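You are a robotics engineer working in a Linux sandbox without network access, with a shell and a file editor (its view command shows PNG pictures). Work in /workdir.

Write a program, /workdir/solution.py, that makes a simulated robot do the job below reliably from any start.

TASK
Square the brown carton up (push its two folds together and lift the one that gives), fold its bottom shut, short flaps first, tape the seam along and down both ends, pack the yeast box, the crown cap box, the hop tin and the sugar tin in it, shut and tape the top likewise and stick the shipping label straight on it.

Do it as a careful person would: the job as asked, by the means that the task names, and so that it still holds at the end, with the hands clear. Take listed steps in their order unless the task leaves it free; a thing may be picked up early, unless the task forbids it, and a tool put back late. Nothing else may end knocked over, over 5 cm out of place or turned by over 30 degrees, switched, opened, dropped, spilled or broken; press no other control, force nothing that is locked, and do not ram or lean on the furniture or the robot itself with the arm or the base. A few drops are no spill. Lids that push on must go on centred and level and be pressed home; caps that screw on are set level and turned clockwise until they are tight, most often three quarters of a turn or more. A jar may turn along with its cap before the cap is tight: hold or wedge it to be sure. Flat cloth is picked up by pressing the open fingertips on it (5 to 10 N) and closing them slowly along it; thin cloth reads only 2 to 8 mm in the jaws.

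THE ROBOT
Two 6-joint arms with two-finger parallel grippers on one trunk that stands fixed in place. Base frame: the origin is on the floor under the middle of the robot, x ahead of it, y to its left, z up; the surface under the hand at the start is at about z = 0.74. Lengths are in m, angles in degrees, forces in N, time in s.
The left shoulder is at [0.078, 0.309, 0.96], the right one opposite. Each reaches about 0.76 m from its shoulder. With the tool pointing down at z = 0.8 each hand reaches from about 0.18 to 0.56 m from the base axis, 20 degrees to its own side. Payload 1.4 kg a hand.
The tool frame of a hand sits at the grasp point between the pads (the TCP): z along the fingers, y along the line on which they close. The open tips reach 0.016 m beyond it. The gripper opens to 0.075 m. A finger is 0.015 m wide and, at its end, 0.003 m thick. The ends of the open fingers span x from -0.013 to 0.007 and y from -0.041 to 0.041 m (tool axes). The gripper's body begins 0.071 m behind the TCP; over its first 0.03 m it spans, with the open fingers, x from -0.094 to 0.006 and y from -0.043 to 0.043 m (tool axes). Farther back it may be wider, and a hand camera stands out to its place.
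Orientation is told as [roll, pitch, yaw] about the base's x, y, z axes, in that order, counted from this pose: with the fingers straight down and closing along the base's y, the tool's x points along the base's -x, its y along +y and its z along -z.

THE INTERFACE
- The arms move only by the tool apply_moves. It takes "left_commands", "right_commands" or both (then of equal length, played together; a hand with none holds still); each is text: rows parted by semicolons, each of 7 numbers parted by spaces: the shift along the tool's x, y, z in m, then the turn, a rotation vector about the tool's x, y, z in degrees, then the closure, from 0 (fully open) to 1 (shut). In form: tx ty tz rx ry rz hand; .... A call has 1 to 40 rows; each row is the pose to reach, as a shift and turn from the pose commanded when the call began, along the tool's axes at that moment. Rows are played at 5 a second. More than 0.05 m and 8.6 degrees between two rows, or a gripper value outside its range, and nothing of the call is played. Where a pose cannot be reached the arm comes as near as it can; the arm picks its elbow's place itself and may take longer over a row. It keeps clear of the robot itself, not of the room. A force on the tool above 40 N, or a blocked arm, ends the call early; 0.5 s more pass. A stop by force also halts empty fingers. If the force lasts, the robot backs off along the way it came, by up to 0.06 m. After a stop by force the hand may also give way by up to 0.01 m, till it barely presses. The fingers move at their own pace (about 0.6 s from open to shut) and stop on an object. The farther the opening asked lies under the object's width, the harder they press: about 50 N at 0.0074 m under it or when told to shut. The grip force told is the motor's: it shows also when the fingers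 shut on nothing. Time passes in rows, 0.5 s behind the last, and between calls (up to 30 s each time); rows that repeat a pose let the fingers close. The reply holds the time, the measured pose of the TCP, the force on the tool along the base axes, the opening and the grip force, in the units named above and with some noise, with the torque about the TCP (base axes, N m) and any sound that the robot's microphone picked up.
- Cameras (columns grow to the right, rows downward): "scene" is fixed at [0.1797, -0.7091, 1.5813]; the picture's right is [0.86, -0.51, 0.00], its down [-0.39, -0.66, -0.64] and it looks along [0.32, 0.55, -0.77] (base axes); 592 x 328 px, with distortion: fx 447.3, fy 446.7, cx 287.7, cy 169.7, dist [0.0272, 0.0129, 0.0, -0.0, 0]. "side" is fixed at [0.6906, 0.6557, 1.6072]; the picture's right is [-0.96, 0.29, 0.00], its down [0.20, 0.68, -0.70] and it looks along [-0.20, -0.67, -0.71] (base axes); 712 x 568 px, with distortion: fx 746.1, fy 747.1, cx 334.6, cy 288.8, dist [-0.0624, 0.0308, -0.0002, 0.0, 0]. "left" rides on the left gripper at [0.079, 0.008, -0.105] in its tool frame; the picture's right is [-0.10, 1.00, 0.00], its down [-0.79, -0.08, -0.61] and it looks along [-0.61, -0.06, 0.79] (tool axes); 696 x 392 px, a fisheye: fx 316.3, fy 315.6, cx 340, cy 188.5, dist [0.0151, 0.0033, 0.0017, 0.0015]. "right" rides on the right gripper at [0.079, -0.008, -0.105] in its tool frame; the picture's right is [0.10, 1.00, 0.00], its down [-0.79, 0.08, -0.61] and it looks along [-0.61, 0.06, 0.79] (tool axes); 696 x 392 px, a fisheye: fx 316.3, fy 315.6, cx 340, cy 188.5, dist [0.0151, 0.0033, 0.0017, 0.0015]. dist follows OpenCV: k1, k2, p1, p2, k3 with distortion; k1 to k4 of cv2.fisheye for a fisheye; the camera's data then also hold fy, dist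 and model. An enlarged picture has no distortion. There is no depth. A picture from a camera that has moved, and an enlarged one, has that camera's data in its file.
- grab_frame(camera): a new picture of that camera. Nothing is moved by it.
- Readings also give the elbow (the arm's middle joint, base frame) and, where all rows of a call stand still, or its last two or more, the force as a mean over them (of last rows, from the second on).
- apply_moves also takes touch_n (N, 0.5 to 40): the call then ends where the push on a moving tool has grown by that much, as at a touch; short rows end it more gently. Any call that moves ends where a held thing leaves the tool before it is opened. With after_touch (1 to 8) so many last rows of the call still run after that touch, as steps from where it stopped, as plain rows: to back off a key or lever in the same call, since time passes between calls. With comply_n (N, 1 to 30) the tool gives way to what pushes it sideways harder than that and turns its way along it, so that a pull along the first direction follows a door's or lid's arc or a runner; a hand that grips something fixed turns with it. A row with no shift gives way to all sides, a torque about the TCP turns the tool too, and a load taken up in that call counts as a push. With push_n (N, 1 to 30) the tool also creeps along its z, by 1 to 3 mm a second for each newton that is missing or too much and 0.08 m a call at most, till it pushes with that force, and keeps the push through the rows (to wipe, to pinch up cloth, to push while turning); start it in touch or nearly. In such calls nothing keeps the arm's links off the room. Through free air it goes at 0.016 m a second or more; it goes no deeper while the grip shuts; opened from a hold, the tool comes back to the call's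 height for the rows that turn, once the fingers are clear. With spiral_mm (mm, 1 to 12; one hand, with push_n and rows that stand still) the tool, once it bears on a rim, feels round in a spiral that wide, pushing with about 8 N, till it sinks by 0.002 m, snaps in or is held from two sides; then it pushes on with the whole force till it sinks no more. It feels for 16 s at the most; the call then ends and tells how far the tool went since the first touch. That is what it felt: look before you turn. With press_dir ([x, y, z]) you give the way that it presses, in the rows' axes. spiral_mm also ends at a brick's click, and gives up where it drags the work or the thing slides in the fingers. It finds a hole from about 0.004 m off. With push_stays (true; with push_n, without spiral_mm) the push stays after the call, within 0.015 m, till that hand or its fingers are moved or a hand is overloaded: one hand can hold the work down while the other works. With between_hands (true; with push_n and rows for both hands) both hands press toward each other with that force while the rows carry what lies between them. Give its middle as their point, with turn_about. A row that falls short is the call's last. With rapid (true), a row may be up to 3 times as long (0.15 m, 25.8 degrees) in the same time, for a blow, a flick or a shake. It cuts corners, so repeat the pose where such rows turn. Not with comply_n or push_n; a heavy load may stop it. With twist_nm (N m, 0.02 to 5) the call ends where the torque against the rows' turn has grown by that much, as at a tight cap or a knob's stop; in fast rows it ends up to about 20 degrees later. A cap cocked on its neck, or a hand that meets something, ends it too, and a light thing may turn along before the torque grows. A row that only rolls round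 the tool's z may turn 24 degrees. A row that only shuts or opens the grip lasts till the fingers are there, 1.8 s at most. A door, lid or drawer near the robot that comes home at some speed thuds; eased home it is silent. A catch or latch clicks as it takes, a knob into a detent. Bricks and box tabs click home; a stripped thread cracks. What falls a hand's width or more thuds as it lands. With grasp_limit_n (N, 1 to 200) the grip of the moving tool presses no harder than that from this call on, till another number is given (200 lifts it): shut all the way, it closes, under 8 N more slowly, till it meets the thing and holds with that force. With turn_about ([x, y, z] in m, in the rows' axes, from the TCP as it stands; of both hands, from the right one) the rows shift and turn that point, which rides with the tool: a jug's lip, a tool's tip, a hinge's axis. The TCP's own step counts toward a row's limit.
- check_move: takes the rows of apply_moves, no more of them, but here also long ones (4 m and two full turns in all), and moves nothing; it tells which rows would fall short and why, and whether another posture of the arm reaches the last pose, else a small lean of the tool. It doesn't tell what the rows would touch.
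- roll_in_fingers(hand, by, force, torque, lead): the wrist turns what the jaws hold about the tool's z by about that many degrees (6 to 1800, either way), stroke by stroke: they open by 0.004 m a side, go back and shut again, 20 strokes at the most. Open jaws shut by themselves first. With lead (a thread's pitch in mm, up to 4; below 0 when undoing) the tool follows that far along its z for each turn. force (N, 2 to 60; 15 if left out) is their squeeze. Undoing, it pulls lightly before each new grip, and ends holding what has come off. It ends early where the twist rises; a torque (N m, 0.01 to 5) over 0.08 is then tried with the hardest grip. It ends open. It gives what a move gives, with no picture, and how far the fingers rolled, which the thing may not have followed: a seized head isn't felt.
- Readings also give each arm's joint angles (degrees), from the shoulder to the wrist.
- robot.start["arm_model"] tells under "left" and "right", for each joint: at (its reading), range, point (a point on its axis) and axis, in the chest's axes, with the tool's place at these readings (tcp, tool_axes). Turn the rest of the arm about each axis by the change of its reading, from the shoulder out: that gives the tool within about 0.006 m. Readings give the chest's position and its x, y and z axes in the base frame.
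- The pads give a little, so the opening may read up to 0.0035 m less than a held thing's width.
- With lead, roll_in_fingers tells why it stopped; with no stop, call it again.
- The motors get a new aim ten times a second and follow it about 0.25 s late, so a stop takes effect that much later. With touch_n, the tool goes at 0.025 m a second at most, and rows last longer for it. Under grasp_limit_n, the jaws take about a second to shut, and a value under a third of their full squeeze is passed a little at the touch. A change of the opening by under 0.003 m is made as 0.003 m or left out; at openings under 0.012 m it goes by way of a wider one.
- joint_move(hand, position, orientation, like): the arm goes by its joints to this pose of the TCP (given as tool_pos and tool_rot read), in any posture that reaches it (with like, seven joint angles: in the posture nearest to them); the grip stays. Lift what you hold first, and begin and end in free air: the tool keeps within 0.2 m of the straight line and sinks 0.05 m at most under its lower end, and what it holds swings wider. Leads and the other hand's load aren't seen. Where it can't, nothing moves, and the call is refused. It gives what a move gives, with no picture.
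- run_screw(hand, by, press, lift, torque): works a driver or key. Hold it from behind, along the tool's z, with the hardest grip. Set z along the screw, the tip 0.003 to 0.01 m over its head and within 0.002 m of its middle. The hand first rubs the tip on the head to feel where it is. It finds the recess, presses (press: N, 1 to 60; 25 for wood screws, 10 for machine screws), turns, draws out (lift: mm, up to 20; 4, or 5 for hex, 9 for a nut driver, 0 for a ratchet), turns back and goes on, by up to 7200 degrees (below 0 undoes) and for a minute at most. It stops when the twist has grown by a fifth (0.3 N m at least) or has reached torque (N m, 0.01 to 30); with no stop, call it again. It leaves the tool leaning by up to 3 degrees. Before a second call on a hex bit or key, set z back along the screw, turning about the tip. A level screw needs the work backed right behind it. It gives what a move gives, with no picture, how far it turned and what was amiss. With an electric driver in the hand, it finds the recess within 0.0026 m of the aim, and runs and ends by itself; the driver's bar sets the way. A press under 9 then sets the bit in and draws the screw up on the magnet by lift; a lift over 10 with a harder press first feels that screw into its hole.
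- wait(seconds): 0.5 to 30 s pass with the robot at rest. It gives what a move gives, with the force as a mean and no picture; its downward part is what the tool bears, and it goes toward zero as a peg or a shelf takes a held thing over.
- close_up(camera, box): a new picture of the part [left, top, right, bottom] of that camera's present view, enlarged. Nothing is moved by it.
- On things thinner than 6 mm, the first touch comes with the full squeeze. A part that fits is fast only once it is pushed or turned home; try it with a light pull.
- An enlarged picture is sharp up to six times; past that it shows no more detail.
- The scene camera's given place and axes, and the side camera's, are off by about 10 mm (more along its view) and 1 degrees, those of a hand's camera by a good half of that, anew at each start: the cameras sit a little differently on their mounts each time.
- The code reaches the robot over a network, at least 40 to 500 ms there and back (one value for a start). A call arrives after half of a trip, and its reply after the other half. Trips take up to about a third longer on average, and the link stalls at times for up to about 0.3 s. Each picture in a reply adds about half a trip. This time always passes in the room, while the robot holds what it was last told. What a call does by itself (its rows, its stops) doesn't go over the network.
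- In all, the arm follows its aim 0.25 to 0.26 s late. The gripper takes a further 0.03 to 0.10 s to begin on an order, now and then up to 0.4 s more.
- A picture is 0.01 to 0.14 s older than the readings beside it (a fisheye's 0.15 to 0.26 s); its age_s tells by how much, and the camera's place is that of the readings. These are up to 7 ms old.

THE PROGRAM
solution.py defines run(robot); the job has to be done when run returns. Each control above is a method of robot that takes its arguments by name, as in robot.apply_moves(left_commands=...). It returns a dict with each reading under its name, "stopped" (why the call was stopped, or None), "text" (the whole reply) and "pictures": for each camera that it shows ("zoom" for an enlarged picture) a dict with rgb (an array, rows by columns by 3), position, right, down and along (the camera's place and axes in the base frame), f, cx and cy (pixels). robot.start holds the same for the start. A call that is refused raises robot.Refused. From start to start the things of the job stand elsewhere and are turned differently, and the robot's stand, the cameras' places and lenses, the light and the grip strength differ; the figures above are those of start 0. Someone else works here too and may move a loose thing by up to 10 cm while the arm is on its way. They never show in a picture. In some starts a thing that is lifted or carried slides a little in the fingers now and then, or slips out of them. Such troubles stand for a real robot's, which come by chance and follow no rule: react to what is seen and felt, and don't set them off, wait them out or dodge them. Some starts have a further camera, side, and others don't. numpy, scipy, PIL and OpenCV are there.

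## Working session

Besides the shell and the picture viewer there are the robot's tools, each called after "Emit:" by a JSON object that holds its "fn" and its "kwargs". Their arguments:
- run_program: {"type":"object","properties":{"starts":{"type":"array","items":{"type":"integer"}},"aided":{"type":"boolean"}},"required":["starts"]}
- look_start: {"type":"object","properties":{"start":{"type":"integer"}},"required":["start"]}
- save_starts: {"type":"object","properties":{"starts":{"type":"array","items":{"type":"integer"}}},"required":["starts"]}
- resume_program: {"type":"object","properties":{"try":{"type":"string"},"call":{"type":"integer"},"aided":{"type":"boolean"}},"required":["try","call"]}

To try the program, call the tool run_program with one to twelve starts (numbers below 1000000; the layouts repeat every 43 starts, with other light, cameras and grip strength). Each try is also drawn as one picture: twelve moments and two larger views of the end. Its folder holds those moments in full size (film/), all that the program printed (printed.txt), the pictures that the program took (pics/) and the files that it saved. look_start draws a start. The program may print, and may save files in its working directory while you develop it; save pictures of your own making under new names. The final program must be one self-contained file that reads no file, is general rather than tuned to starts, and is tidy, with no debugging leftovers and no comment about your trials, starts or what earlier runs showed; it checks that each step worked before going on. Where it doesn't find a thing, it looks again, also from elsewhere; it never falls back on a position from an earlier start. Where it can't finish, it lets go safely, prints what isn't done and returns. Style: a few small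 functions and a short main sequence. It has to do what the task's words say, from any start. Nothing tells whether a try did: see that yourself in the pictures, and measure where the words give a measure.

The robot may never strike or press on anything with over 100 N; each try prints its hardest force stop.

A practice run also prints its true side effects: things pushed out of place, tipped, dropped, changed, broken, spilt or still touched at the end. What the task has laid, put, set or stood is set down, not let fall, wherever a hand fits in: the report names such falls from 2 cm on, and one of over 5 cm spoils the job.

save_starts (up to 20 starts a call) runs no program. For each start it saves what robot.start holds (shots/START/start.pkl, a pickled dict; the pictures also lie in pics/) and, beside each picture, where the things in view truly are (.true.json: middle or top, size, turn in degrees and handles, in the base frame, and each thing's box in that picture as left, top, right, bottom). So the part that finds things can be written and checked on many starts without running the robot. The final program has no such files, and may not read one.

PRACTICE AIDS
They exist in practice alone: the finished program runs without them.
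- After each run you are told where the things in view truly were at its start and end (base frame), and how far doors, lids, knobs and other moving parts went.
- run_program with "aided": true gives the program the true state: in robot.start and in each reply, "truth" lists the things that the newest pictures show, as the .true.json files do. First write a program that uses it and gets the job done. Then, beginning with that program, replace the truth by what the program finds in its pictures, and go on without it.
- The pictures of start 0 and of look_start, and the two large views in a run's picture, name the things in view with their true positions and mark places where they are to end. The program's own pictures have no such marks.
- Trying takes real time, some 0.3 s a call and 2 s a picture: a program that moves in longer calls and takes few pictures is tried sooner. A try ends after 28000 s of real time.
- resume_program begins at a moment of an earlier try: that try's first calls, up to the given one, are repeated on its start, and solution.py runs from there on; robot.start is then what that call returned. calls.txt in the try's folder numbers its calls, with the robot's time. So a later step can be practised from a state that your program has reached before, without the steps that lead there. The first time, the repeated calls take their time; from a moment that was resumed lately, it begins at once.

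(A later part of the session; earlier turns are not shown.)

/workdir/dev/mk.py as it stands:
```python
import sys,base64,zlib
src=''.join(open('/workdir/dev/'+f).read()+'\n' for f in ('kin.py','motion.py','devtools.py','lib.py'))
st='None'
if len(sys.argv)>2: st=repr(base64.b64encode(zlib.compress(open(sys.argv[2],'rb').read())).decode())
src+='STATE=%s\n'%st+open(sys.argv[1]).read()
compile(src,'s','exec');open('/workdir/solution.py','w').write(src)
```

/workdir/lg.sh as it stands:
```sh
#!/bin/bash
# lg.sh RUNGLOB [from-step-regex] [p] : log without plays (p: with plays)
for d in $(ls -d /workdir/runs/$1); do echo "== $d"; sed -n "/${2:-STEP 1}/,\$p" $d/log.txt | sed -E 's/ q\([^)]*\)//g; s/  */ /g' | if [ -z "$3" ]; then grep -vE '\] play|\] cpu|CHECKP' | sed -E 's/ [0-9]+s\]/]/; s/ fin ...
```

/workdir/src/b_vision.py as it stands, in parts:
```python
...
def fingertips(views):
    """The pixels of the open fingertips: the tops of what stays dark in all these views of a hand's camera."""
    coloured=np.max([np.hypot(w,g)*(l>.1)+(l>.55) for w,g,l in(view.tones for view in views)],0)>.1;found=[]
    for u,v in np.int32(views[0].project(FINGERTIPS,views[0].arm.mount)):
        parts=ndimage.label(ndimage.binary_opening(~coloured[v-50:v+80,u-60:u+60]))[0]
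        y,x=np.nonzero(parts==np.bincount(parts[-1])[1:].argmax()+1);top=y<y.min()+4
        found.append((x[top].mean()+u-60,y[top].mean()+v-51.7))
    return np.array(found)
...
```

```bash
cd /workdir
grep -A14 CRASH runs/069_start46/log.txt | tail -6 | cut -c1-200; ./lg.sh 069_start75 'STEP 2' p | sed -n '/\[7[0-9] /,/\[100 /p' | cut -c1-210
```

```text
                                      ~~~~~~~~~^^^^^^^^^^^^^^^^^^^^^^
  File "solution.py", line 411, in calibrate
    tips={arm:fingertips(own[arm]) for arm in body.arms};place=likeliest(views,carton.zone(),carton.marks(),1)
              ~~~~~~~~~~^^^^^^^^^^
  File "solution.py", line 405, in fingertips
    y,x=np.nonzero(parts==np.bincount(parts[-1])[1:].argmax()+1);top=y<y.min()+4
[70 108s] play 3 R (336 -208 904) e(-1 -2 -3) 1deg F(2 -1 0) g15.3
[71 109s] play 3 {'grasp_limit_n': 200} R (336 -208 904) e(-1 -2 -3) 1deg F(1 -1 0) g7.3
[74 109s] find carton [0.68] 0.73 (331 -14) (91 181 0 0 -1 0) moved (-6 13) ERR (-2 1) 1 bw178 lw2 rw2
[75 114s] play 6 L (325 58 1045) e(0 0 -1) 0deg F(-5 5 -6) g52.8
[76 116s] play 7 L (328 57 1025) e(3 0 3) 1deg F(2 0 3) g2.2
[77 117s] play 3 L (320 57 1020) e(6 -1 -2) 0deg F(3 0 1) g13.4
[78 120s] play 11 L (326 108 987) e(7 -10 4) 2deg F(1 -3 2) g13.3
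[79 121s] play 3 L (328 108 987) e(5 -9 4) 3deg F(-4 -1 0) g2.7
[80 125s] play 12 R (337 -86 1020) e(0 0 1) 0deg F(-3 -2 -2) g37.2
[81 127s] play 6 R (336 -86 1020) e(0 0 -1) 0deg F(0 0 0) g10.4
[82 129s] play 6 R (337 -86 1023) e(0 0 -1) 0deg F(-2 0 -1) g10.2
[83 132s] play 6 R (337 -86 1024) e(1 0 -1) 0deg F(-1 0 0) g10.1
[84 134s] play 6 R (337 -86 1026) e(1 0 -1) 0deg F(-1 0 -1) g2.4
[85 135s] play 3 R (347 -84 1027) e(0 2 0) 0deg F(-4 -1 -3) g13.4
[86 138s] play 11 R (349 -132 1011) e(6 15 24) 6deg F(1 4 8) g13.3
[87 139s] play 3 R (343 -132 1010) e(5 15 24) 6deg F(3 4 8) g2.8
[88 142s] play 13 L (280 -42 989) e(-4 -4 6) 3deg F(-4 2 1) g2.8 R (414 5 1013) e(10 -6 26) 5deg F(6 -4 6) g2.7
[90 165s] play 5 L (254 22 987) e(5 -8 4) 2deg F(1 -2 2) g2.7 R (428 -48 1012) e(-1 11 25) 4deg F(1 2 8) g2.7
[91 166s] play 4 L (249 42 1038) e(-1 -2 -1) 0deg F(-1 0 -2) g37.7 R (427 -70 1045) e(-4 4 1) 1deg F(-6 0 -3) g37.7
[92 172s] play 23 L (292 261 1071) e(1 1 1) 0deg F(-1 -2 -3) g74.6 R (290 -260 1071) e(-1 0 1) 0deg F(0 2 -1) g74.8
[95 172s] find carton [0.71] 0.71 (336 -6) (93 100 4 0 -2 1) moved (-4 7) ERR (1 8) -0 bw94 lw86 rw86
[96 178s] play 24 L (250 52 995) e(3 1 1) 1deg F(1 -1 1) g52.6 R (425 -64 1003) e(1 0 9) 1deg F(3 0 4) g52.6
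[97 180s] play 3 L (249 52 995) e(2 0 1) 1deg F(2 -1 1) g2.7 R (424 -64 1003) e(0 1 9) 1deg F(0 0 3) g2.7
[98 183s] play 13 L (283 -26 996) e(0 0 0) 0deg F(1 0 1) g2.7 R (400 15 1005) e(0 0 0) 0deg F(1 0 0) g2.7 stopped in row 13 (left hand): the arm was blocked (arm near the other arm); the commanded pose is now t
[98 183s] TROUBLE stopped in row 13 (left hand): the arm was blocked (arm near the other arm); the commanded pose is now the measured one
[99 183s] snap s099_square_up_trouble bw47 lw133 rbf2 rw133
[100 184s] play 3 {'grasp_limit_n': 200} L (281 -26 995) e(-1 0 -1) 0deg F(0 0 0) g17.6 R (401 16 1005) e(1 1 1) 0deg F(-2 -2 -1) g17.6
```

```bash
cd /workdir; ./lg.sh 069_start56 'STEP 6' p | sed -n '/\[19[0-9] /,/\[254 /p' | grep -v snap | cut -c1-190 | head -60
```

```text
[190 327s] play 40 R (569 -55 1127) e(0 -1 -37) 8deg F(13 2 2) g21.8
[191 328s] play 3 R (562 -21 1068) e(-4 -3 -44) 8deg F(4 1 -3) g21.8
[194 331s] play 5 R (541 -16 1074) e(7 -7 -37) 6deg F(4 1 -4) g21.8
[194 331s] roller (-140 2 -45) []
[195 333s] play 9 R (543 -11 1073) e(56 -22 -3) 17deg F(5 -2 -4) g21.8 heard: rip
[195 333s] roller (-133 -2 -45) ['rip']
[196 335s] play 6 R (542 -13 1114) e(56 -23 -10) 17deg F(3 -2 -6) g21.8 heard: rip
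[196 335s] roller (-133 1 -4) ['rip']
[197 338s] play 13 R (491 3 1137) e(-1 0 -20) 4deg F(2 1 1) g21.8
[197 338s] roller (-107 -9 18) []
[198 341s] play 12 R (454 12 1135) e(11 1 34) 8deg F(5 1 6) g21.8 heard: rip, rip
[198 341s] roller (-61 -1 16) ['rip', 'rip']
[200 344s] play 7 L (303 69 955) e(1 0 -4) 0deg F(0 0 -2) g41.6
[201 345s] play 4 L (364 131 975) e(1 1 1) 0deg F(-5 1 -2) g0.0
[202 348s] play 9 L (416 98 940) e(8 -14 40) 7deg F(-1 1 13) g0.0
[203 354s] play 27 R (172 94 1088) e(8 1 29) 6deg F(2 0 4) g21.8 heard: rip, rip, rip, rip, rip
[203 354s] roller (111 0 16) ['rip', 'rip', 'rip', 'rip', 'rip']
[204 357s] play 11 R (122 107 1048) e(-3 -3 -27) 5deg F(1 0 -4) g21.8
[204 357s] roller (152 0 -13) []
[205 358s] play 4 R (142 103 1048) e(-7 0 -29) 5deg F(-2 2 -3) g21.8
[205 358s] roller (132 -3 -14) []
[206 360s] play 4 R (143 103 1046) e(-21 12 -22) 8deg F(-3 1 -4) g21.8 L (414 98 940) e(28 -23 50) 12deg F(1 0 18) g0.0 heard: rip
[207 362s] play 9 R (145 103 1021) e(-35 24 -12) 14deg F(-8 2 -1) g21.8 heard: rip
[207 362s] roller (128 -1 -40) ['rip']
[209 364s] play 6 R (166 94 1030) e(-33 20 -23) 12deg F(-7 3 -7) g21.8
[209 364s] roller (126 5 -49) []
[211 369s] play 8 R (146 100 1141) e(-1 -2 -32) 6deg F(-1 2 -2) g21.8 L (415 96 940) e(8 -16 43) 8deg F(1 -1 17) g0.0
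[212 376s] play 40 R (272 -182 1135) e(0 0 0) 0deg F(1 -1 -4) g21.8 right hand out of reach, approached as far as the arm can: row 32 (row 32: joint 4 at its end (1 is at the shoulder); shor
[212 376s] play 2 R (272 -182 1135) e(0 0 0) 0deg F(1 -1 -4) g21.8 right hand out of reach, approached as far as the arm can: row 32 (row 32: joint 4 at its end (1 is at the shoulder); short
[212 376s] TROUBLE row 1 steps farther than a row can; nothing moved
[214 379s] play 13 R (370 -462 774) e(-23 29 -24) 4deg F(0 -1 -4) g21.8
[215 381s] play 6 R (371 -462 766) e(-14 33 1) 4deg F(-4 0 9) g21.8
[216 382s] play 6 R (366 -458 760) e(0 0 0) 0deg F(4 -5 -3) g47.7 stopped in row 1 (right hand): the force on the tool passed its limit at 40 N (the readings are from after the stop); the co
[216 382s] TROUBLE stopped in row 1 (right hand): the force on the tool passed its limit at 40 N (the readings are from after the stop); the commanded pose is now the measured one
[218 384s] play 6 R (396 -490 805) e(3 1 6) 1deg F(-1 -1 4) g59.8
[219 386s] play 6 R (395 -491 802) e(10 4 37) 5deg F(-1 -5 16) g59.8
[220 388s] play 6 R (392 -493 863) e(6 2 -3) 1deg F(0 1 0) g59.8
[221 388s] find tape gun [0.0, 0.21, 0.43, 0.13, 0.23, 0.1, 0.0] 0.00 0 moved 0 
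[224 388s] find tape gun [0.7] 0.70 (496 -313) (58) moved (-12 37) ERR (0 2) -0 
[225 391s] play 3 {'grasp_limit_n': 200} L (414 94 945) e(0 0 2) 0deg F(-2 0 1) g14.9 R (396 -492 862) e(4 1 -1) 1deg F(1 -1 1) g74.7
[226 394s] play 9 L (413 104 1035) e(0 0 -5) 2deg F(2 0 0) g14.9 R (388 -497 1036) e(2 2 -3) 1deg F(-4 4 -4) g74.7
[229 400s] play 11 L (271 299 1021) e(1 -1 1) 1deg F(0 0 0) g74.5 R (271 -299 1021) e(1 1 1) 0deg F(-1 0 -1) g74.7
[232 402s] play 4 L (378 357 1001) e(-2 -3 1) 0deg F(-2 0 -1) g74.5 R (378 -357 1001) e(-2 3 1) 1deg F(2 0 1) g74.7
[235 404s] play 7 L (360 241 1058) e(0 1 -2) 0deg F(-1 0 -2) g74.5 R (362 -241 1058) e(2 -1 -2) 1deg F(0 -1 0) g74.7
[238 407s] play 7 L (293 260 1071) e(2 -1 1) 0deg F(3 1 4) g74.5 R (293 -260 1071) e(2 0 1) 0deg F(0 -1 2) g74.7
[241 407s] find carton [0.77] 0.77 (400 31) (163 90 90 95 89 92) moved (2 7) ERR (0 1) -1 bbf90 btf2 bw92 fbf90 lbf95 lw88 rbf95
[241 407s] find tape gun [0.87] 0.87 (498 -315) (57) moved (2 -1) ERR (2 0) -1 
[241 407s] find label [0.75] 0.75 (547 -446) (2) moved (-1 -1) ERR (0 -1) 0 
[241 407s] find yeast box [0.51] 0.51 (338 369) (1) moved (-1 2) ERR (0 1) 2 
[241 407s] find crown cap box [0.54] 0.54 (248 278) (24) moved (-1 -1) ERR (1 -1) 1 
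[241 407s] find hop tin [0.75] 0.75 (445 368) (0) moved (0 3) ERR (1 -1) -44 
[241 407s] find sugar tin [0.47] 0.47 (353 291) (0) moved (-1 2) ERR (1 1) -34 
[244 407s] find carton [0.84] 0.84 (400 33) (162 89 85 95 92 92) moved (0 3) ERR (0 4) -2 bbf90 btf2 bw92 fbf90 lbf95 lw88 rbf95
[245 413s] play 9 L (320 60 999) e(0 1 2) 0deg F(0 1 1) g71.6
[246 417s] play 17 L (298 71 937) e(25 -30 52) 12deg F(-4 2 24) g41.2
[248 417s] find carton [0.7] 0.70 (400 30) (166 91 94 95 90 93) moved (1 -4) ERR (1 3) 2 bbf90 bw92 fbf90 ftf3 lbf95 lw88 rbf95
[249 425s] play 28 R (375 -457 857) e(2 0 2) 1deg F(1 0 1) g59.8
[250 425s] find tape gun [0.85, 0.81, 0.84, 0.8, 0.11, 0.15, 0.15] 0.00 0 moved 0 
[253 425s] find tape gun [0.56, 0.36, 0.38, 0.3, 0.56, 0.32, 0.11] 0.00 0 moved 0 
[253 425s] TROUBLE the tape gun was not found again
```

```bash
cd /workdir; ls; wc -l src/*.py; cat lg.sh; cat mk.py
```

```text
dall.sh
dev
dry.py
ed.py
last.sh
layouts.pkl
lg.sh
lg2.sh
m.png
mk.py
mont.py
off.py
pics
runs
shots
solution.py
src
start0
stubs.py
summ.py
  173 src/a_core.py
  251 src/b_vision.py
   61 src/c_survey.py
   66 src/d_goods.py
   83 src/e_square.py
   74 src/f_flaps.py
   78 src/g_tape.py
   42 src/h_pack.py
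   28 src/y_main.py
   94 src/z_dev.py
  950 total
#!/bin/bash
# lg.sh RUNGLOB [from-step-regex] [p] : log without plays (p: with plays)
for d in $(ls -d /workdir/runs/$1); do echo "== $d"; sed -n "/${2:-STEP 1}/,\$p" $d/log.txt | sed -E 's/ q\([^)]*\)//g; s/  */ /g' | if [ -z "$3" ]; then grep -vE '\] play|\] cpu|CHECKP' | sed -E 's/ [0-9]+s\]/]/; s/ find / /; s/ moved / mv/' | cut -c1-300; else cut -c1-300; fi; done
"""python3 mk.py [stop=N] [ck=path] [snaps=0] [x=extra.py] -> solution.py with the development harness"""
import sys,base64,zlib,glob
o=dict(a.split('=') for a in sys.argv[1:])
src=''.join(open(f).read()+'\n' for f in sorted(glob.glob('/workdir/src/[a-z]_*.py')))
src+='STATE=%r\nSTOP=%s\nSNAPS=%s\n'%(base64.b64encode(zlib.compress(open(o['ck'],'rb').read())).decode() if 'ck' in o else None,o.get('stop'),o.get('snaps',1))
src+='TRIES=%s\n'%o.get('tries',3)
if 'x' in o: src+=open(o['x']).read()
compile(src,'s','exec');open('/workdir/solution.py','w').write(src)
```

```bash
cd /workdir; cat src/a_core.py
```

```text
"""Square up a carton, tape its bottom, pack it, tape its top and label it, with two arms."""
import re
from collections import namedtuple
from itertools import product
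import cv2
import numpy as np
from scipy import ndimage
from scipy.optimize import lsq_linear
from scipy.spatial.transform import Rotation

class Trouble(Exception):
    """A step did not come out as it should."""
def need(condition,what):
    if not condition: raise Trouble(what)

'## Poses'
TABLE=.74
DEG=np.pi/180
DOWN=np.diag((-1.,1.,-1.,1.))
def shift(x=0.,y=0.,z=0.):
    M=np.eye(4);M[:3,3]=x,y,z;return M
def turn(vector):
    """The turn by a rotation vector (radians)."""
    M=np.eye(4);M[:3,:3]=cv2.Rodrigues(np.asarray(vector,float))[0];return M
def rx(degrees): return turn((degrees*DEG,0,0))
def ry(degrees): return turn((0,degrees*DEG,0))
def rz(degrees): return turn((0,0,degrees*DEG))
def rotvec(M): return Rotation.from_matrix(M[:3,:3]).as_rotvec()
def axes(x,y,z):
    M=np.eye(4);M[:3,:3]=np.array((x,y,z),float).T;return M
def inv(M): return np.linalg.inv(M)
def nudge(d): return shift(*d[:3])@turn(d[3:6])
def move(M,points): return np.asarray(points,float)@M[:3,:3].T+M[:3,3]
def unit(v): return np.asarray(v,float)/np.linalg.norm(v,axis=-1,keepdims=True)
def cos(degrees): return np.cos(np.multiply(degrees,DEG))
def sin(degrees): return np.sin(np.multiply(degrees,DEG))
def wrap(degrees,period=360): return (degrees+period/2)%period-period/2
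def spot(x,y,heading=0.):
    """A frame on the table."""
    return shift(x,y,TABLE)@rz(heading)
def heading(M): return np.arctan2(M[1,0],M[0,0])/DEG
def placed(point,M):
    """The axes of M, at another point."""
    return shift(*(point-M[:3,3]))@M
def raised(M,z): return shift(z=z)@M
def between(A,B,t): return placed(A[:3,3]+t*(B[:3,3]-A[:3,3]),A@turn(t*rotvec(inv(A)@B)))
def apart(A,B): return np.array((np.linalg.norm(A[:3,3]-B[:3,3]),np.linalg.norm(rotvec(inv(A)@B))/DEG))
def tip(point,M,at=(0,0,.016)):
    """The tool pose with the axes of M that has its point `at` (the fingertips) on `point`."""
    return placed(point-M[:3,:3]@at,M)
def leaning(lean_x,lean_y,yaw=0):
    """Tool axes for a hand that stands off its tips by these angles along x and y; the jaws close along y, turned by yaw."""
    z=-unit((np.tan(lean_x*DEG),np.tan(lean_y*DEG),1));x=unit(np.cross(rz(yaw)[:3,1],z))
    return axes(x,np.cross(z,x),z)

'## The arms'
LIMITS=DEG*np.array(((-148,173),(-88,118),(2,175),(-88,88),(2,178),(-118,118)))
UPPER,FORE,CRANK,WRIST,HAND=.264,.2523,.2404,.074,np.array((.044,0,.1664))
SERVO=1/np.array((80,80,80,12,12,12))
FLEX=DEG*np.array((.07,.07,.07,.35,.35,.35))
'# What the readings miss: six joint offsets, the place and turn of the camera on its mount, and of the arm on its stand.'
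ERROR_MEAN=np.r_[DEG*np.array((0,.3,.1,0,0,0)),np.zeros(6),0,0,-.002,0,-1.1*DEG,0]
ERROR_SPREAD=np.r_[DEG*np.array((.2,.4,.4,2.5,2,4.5)),.003,.005,.009,[.6*DEG]*3,.011,.007,.003,[.35*DEG]*3]
def shoulder(side): return np.array((.06,.3*side,.96))
def chain(side,q):
    """The tool's pose at the joint angles q, and a point and an axis for each joint."""
    base=turn((0,0,-side*q[0]));out,across,up=base[:3,:3].T;points=[shoulder(side),shoulder(side)+.02*out]
    for length,a in((UPPER,q[1]),(FORE,q[1]+q[2]-CRANK),(WRIST,q[1:4].sum())): points.append(points[-1]+length*(np.sin(a)*out+np.cos(a)*up))
    M=base@turn((0,q[1:4].sum()-np.pi,0))@DOWN@turn((side*(np.pi/2-q[4]),0,0));fifth=-side*M[:3,0];M=M@turn((0,0,-side*q[5]))
    return placed(points[4]+M[:3,:3]@HAND,M),np.array(points+points[4:]),np.array((-side*up,across,across,across,fifth,-side*M[:3,2]))
def solve(side,M):
    """The joint angles for a tool pose, whatever the joints' limits."""
    x,y,z=M[:3,:3].T;w=M[:3,3]-M[:3,:3]@HAND-shoulder(side);bearing=np.arctan2(w[1],w[0]);c,s=np.cos(bearing),np.sin(bearing)
    pitch=np.arctan2(-z[2],z[0]*c+z[1]*s);r=np.hypot(w[0],w[1])-.02-WRIST*np.cos(pitch);h=w[2]+WRIST*np.sin(pitch)
    bend=np.arccos(np.clip((r*r+h*h-UPPER**2-FORE**2)/(2*UPPER*FORE),-1,1))
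    second=np.arctan2(r,h)-np.arctan2(FORE*np.sin(bend),UPPER+FORE*np.cos(bend));x0=-np.array((np.sin(pitch)*c,np.sin(pitch)*s,np.cos(pitch)))
    return np.array((-side*bearing,second,bend+CRANK,wrap(pitch-second-bend-CRANK+np.pi/2,2*np.pi),np.arccos(np.clip(side*(z[0]*s-z[1]*c),-1,1)),side*np.arctan2(x0@y,x0@x)))
def sag(side,q):
    """How far the joints give under the arm's own weight."""
    M,P,A=chain(side,q);masses=np.array(((P[1]+P[2])/2,(P[2]+P[3])/2,P[4]+.22*M[:3,2]))
    weight=np.array(((0,0,0),(12,12,5),(0,12,5),(0,0,5),(0,0,5),(0,0,5)));lever=weight@masses-weight.sum(1)[:,None]*P
    return FLEX*(lever[:,0]*A[:,1]-lever[:,1]*A[:,0])
class Arm:
    """One arm. Its poses are true ones; `order` turns them into poses as the robot reads them."""
    def __init__(self,name,side,start):
        self.name,self.side,self.closure=name,side,0.
        self.read(start);self.sent=self.reading;self.mount=inv(self.reading)@stated_pose(start['pictures'][name]);self.correct(ERROR_MEAN)
    def read(self,reply):
        turned=Rotation.from_euler('xyz',reply[self.name+'_tool_rot'],degrees=True)
        self.reading=shift(*reply[self.name+'_tool_pos'])@turn(turned.as_rotvec())@DOWN
        self.q=DEG*np.delete(reply[self.name+'_joint angles'],2);self.gap=reply[self.name+'_finger_gap']
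    def correct(self,errors):
        self.errors=errors;self.base=shift(*shoulder(self.side))@nudge(errors[12:])@shift(*-shoulder(self.side))
    def true(self,q): return self.base@chain(self.side,q+self.errors[:6]+sag(self.side,q))[0]
    def camera(self,q): return self.true(q)@self.mount@nudge(self.errors[6:12])
    @property
    def pose(self): return self.true(self.q)
    @property
    def aim(self): return self.true(solve(self.side,self.sent))
    def ease(self,*poses,wrist=12):
        """By how many degrees the tightest joint stays within its range at these poses; the wrist should stay that far from its end."""
        q=np.array([solve(self.side,inv(self.base)@M) for M in poses])-self.errors[:6]
        low=np.maximum(LIMITS[:,0],DEG*np.array((-90,-90,25,-90,wrist,-120)))
        return min((q-low).min(),(np.minimum(LIMITS[:,1],168*DEG)-q).min())/DEG
    def joints(self,M):
        """The motors' angles for the pose M; at a joint's limit the hand keeps its place and turns a little."""
        M=inv(self.base)@M;q=solve(self.side,M);slack=self.errors[:6]+sag(self.side,q);q=q-slack
        low,high=LIMITS[:,0]+DEG*np.array((2,2,18,2,2,2)),LIMITS[:,1]-2*DEG
        for _ in range(12):
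            q=np.clip(q,low,high);now,P,A=chain(self.side,q+slack);miss=np.r_[M[:3,3]-now[:3,3],.04*rotvec(M@inv(now))]
            if miss@miss<1e-8: break
            step=lsq_linear(np.c_[np.cross(A,now[:3,3]-P),.04*A].T,miss,(np.maximum(low-q,-.2),np.minimum(high-q,.2)),'bvls').x;q=q+step
            if abs(step).max()<.002: break
        return np.clip(q,low,high)
    def order(self,M): return chain(self.side,self.joints(M))[0]
    def loaded(self,M,force,at=None,*more):
        """The pose to aim at so that the soft arm stands at M while it exerts forces at points (the fingertips if none is given)."""
        q=self.joints(M);_,P,A=chain(self.side,q);loads=[(force,move(M,(0,0,.012)) if at is None else at),*more]
        return self.true(q+(SERVO+FLEX)*sum(np.cross(A,point-P)@np.asarray(f,float) for f,point in loads))
    def line(self,A,B):
        """Poses (as read) along the straight way from A to B; wide turns go the way that the joints allow."""
        if apart(A,B)[1]<50: return [A,B]
        a,b=solve(self.side,A),solve(self.side,B)
        return [A,*(placed(between(A,B,t)[:3,3],chain(self.side,a+t*(b-a))[0]) for t in np.arange(1,8)/8),B]
def along(line,t):
    i=min(int(t*(len(line)-1)),len(line)-2);return between(line[i],line[i+1],t*(len(line)-1)-i)
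class Body:
    """The robot's two arms and its cameras."""
    def __init__(self,robot):
        self.robot=robot;self.arms=self.left,self.right=Arm('left',1,robot.start),Arm('right',-1,robot.start)
        self.scene=stated_pose(robot.start['pictures']['scene']);self.heard=[]
    def grip(self,arm,limit=200):
        """Shut a hand; gives the width of what it holds."""
        self.go({arm:(None,1)},hold=2 if limit==200 else 5,grasp_limit_n=limit);return arm.gap
    def note(self,reply):
        for arm in self.arms: arm.read(reply)
        self.heard+=re.findall(r'\w+',' '.join(re.findall(r'heard: (.*)',reply['text'])))
        return reply
    def wait(self,seconds): self.note(self.robot.wait(seconds=seconds))
    def play(self,tracks,**options):
        """Send rows of (pose as read, closure) for one arm or both; a stop that was not asked for is trouble."""
        for arm,rows in tracks.items():
            steps=[(inv(arm.sent)@M,closure) for M,closure in rows]
            options[arm.name+'_commands']=';'.join(' '.join('%.5f'%v for v in(*D[:3,3],*rotvec(D)/DEG,c)) for D,c in steps)
        reply=self.note(self.robot.apply_moves(**options));row=re.search(r'stopped in row (\d+)',reply['text'])
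        for arm,rows in tracks.items(): arm.sent,arm.closure=rows[int(row.group(1))-1 if row else -1]
        for arm in self.arms:
            if reply['stopped'] or arm.name+' hand out of reach' in reply['text']: arm.sent=arm.reading
        need(not reply['stopped'] or 'touch_n' in options,reply['stopped'])
    def jump(self,arm,M):
        """Move through free air by the joints, which also puts the arm's aim right after a stop."""
        M=arm.order(M);turned=Rotation.from_rotvec(rotvec(M@DOWN)).as_euler('xyz',degrees=True)
        self.note(self.robot.joint_move(hand=arm.name,position=M[:3,3].tolist(),orientation=turned.tolist()));arm.sent=M
    def go(self,ways,speed=.22,spin=40,hold=0,**options):
        """Move arms through waypoints, in step. A waypoint is a pose or (pose, closure); None stands for no change."""
        ways={arm:way if isinstance(way,list) else [way] for arm,way in ways.items()};tracks={arm:[(arm.sent,arm.closure)] for arm in ways}
        for i in range(max(map(len,ways.values()))):
            legs={}
            for arm,way in ways.items():
                point=way[min(i,len(way)-1)];M,closure=point if isinstance(point,tuple) else (point,None);A,was=tracks[arm][-1]
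                legs[arm]=arm.line(A,A if M is None else arm.order(M)),was if closure is None else closure
            seconds=max((apart(A,B)*(len(line)-1)/(speed,spin)).max() for line,_ in legs.values() for A,B in zip(line,line[1:]))
            count=max(1,int(np.ceil(5*seconds-.01)))
            for arm,(line,closure) in legs.items(): tracks[arm]+=[(along(line,(k+1)/count),closure) for k in range(count)]
        tracks={arm:rows[1:]+rows[-1:]*hold for arm,rows in tracks.items()}
        for first in range(0,max(map(len,tracks.values())),40): self.play({arm:rows[first:first+40] for arm,rows in tracks.items()},**options)
    def look(self,*cameras):
        """New pictures from the named cameras (all, if none is named), placed where they truly are."""
        views=[]
        for name in cameras or('left','right','scene'):
            picture=self.robot.grab_frame(camera=name)['pictures'][name];arm={'left':self.left,'right':self.right}.get(name)
            q=arm and solve(arm.side,stated_pose(picture)@inv(arm.mount));views.append(View(picture,arm.camera(q) if arm else self.scene,arm,q))
        return views
```

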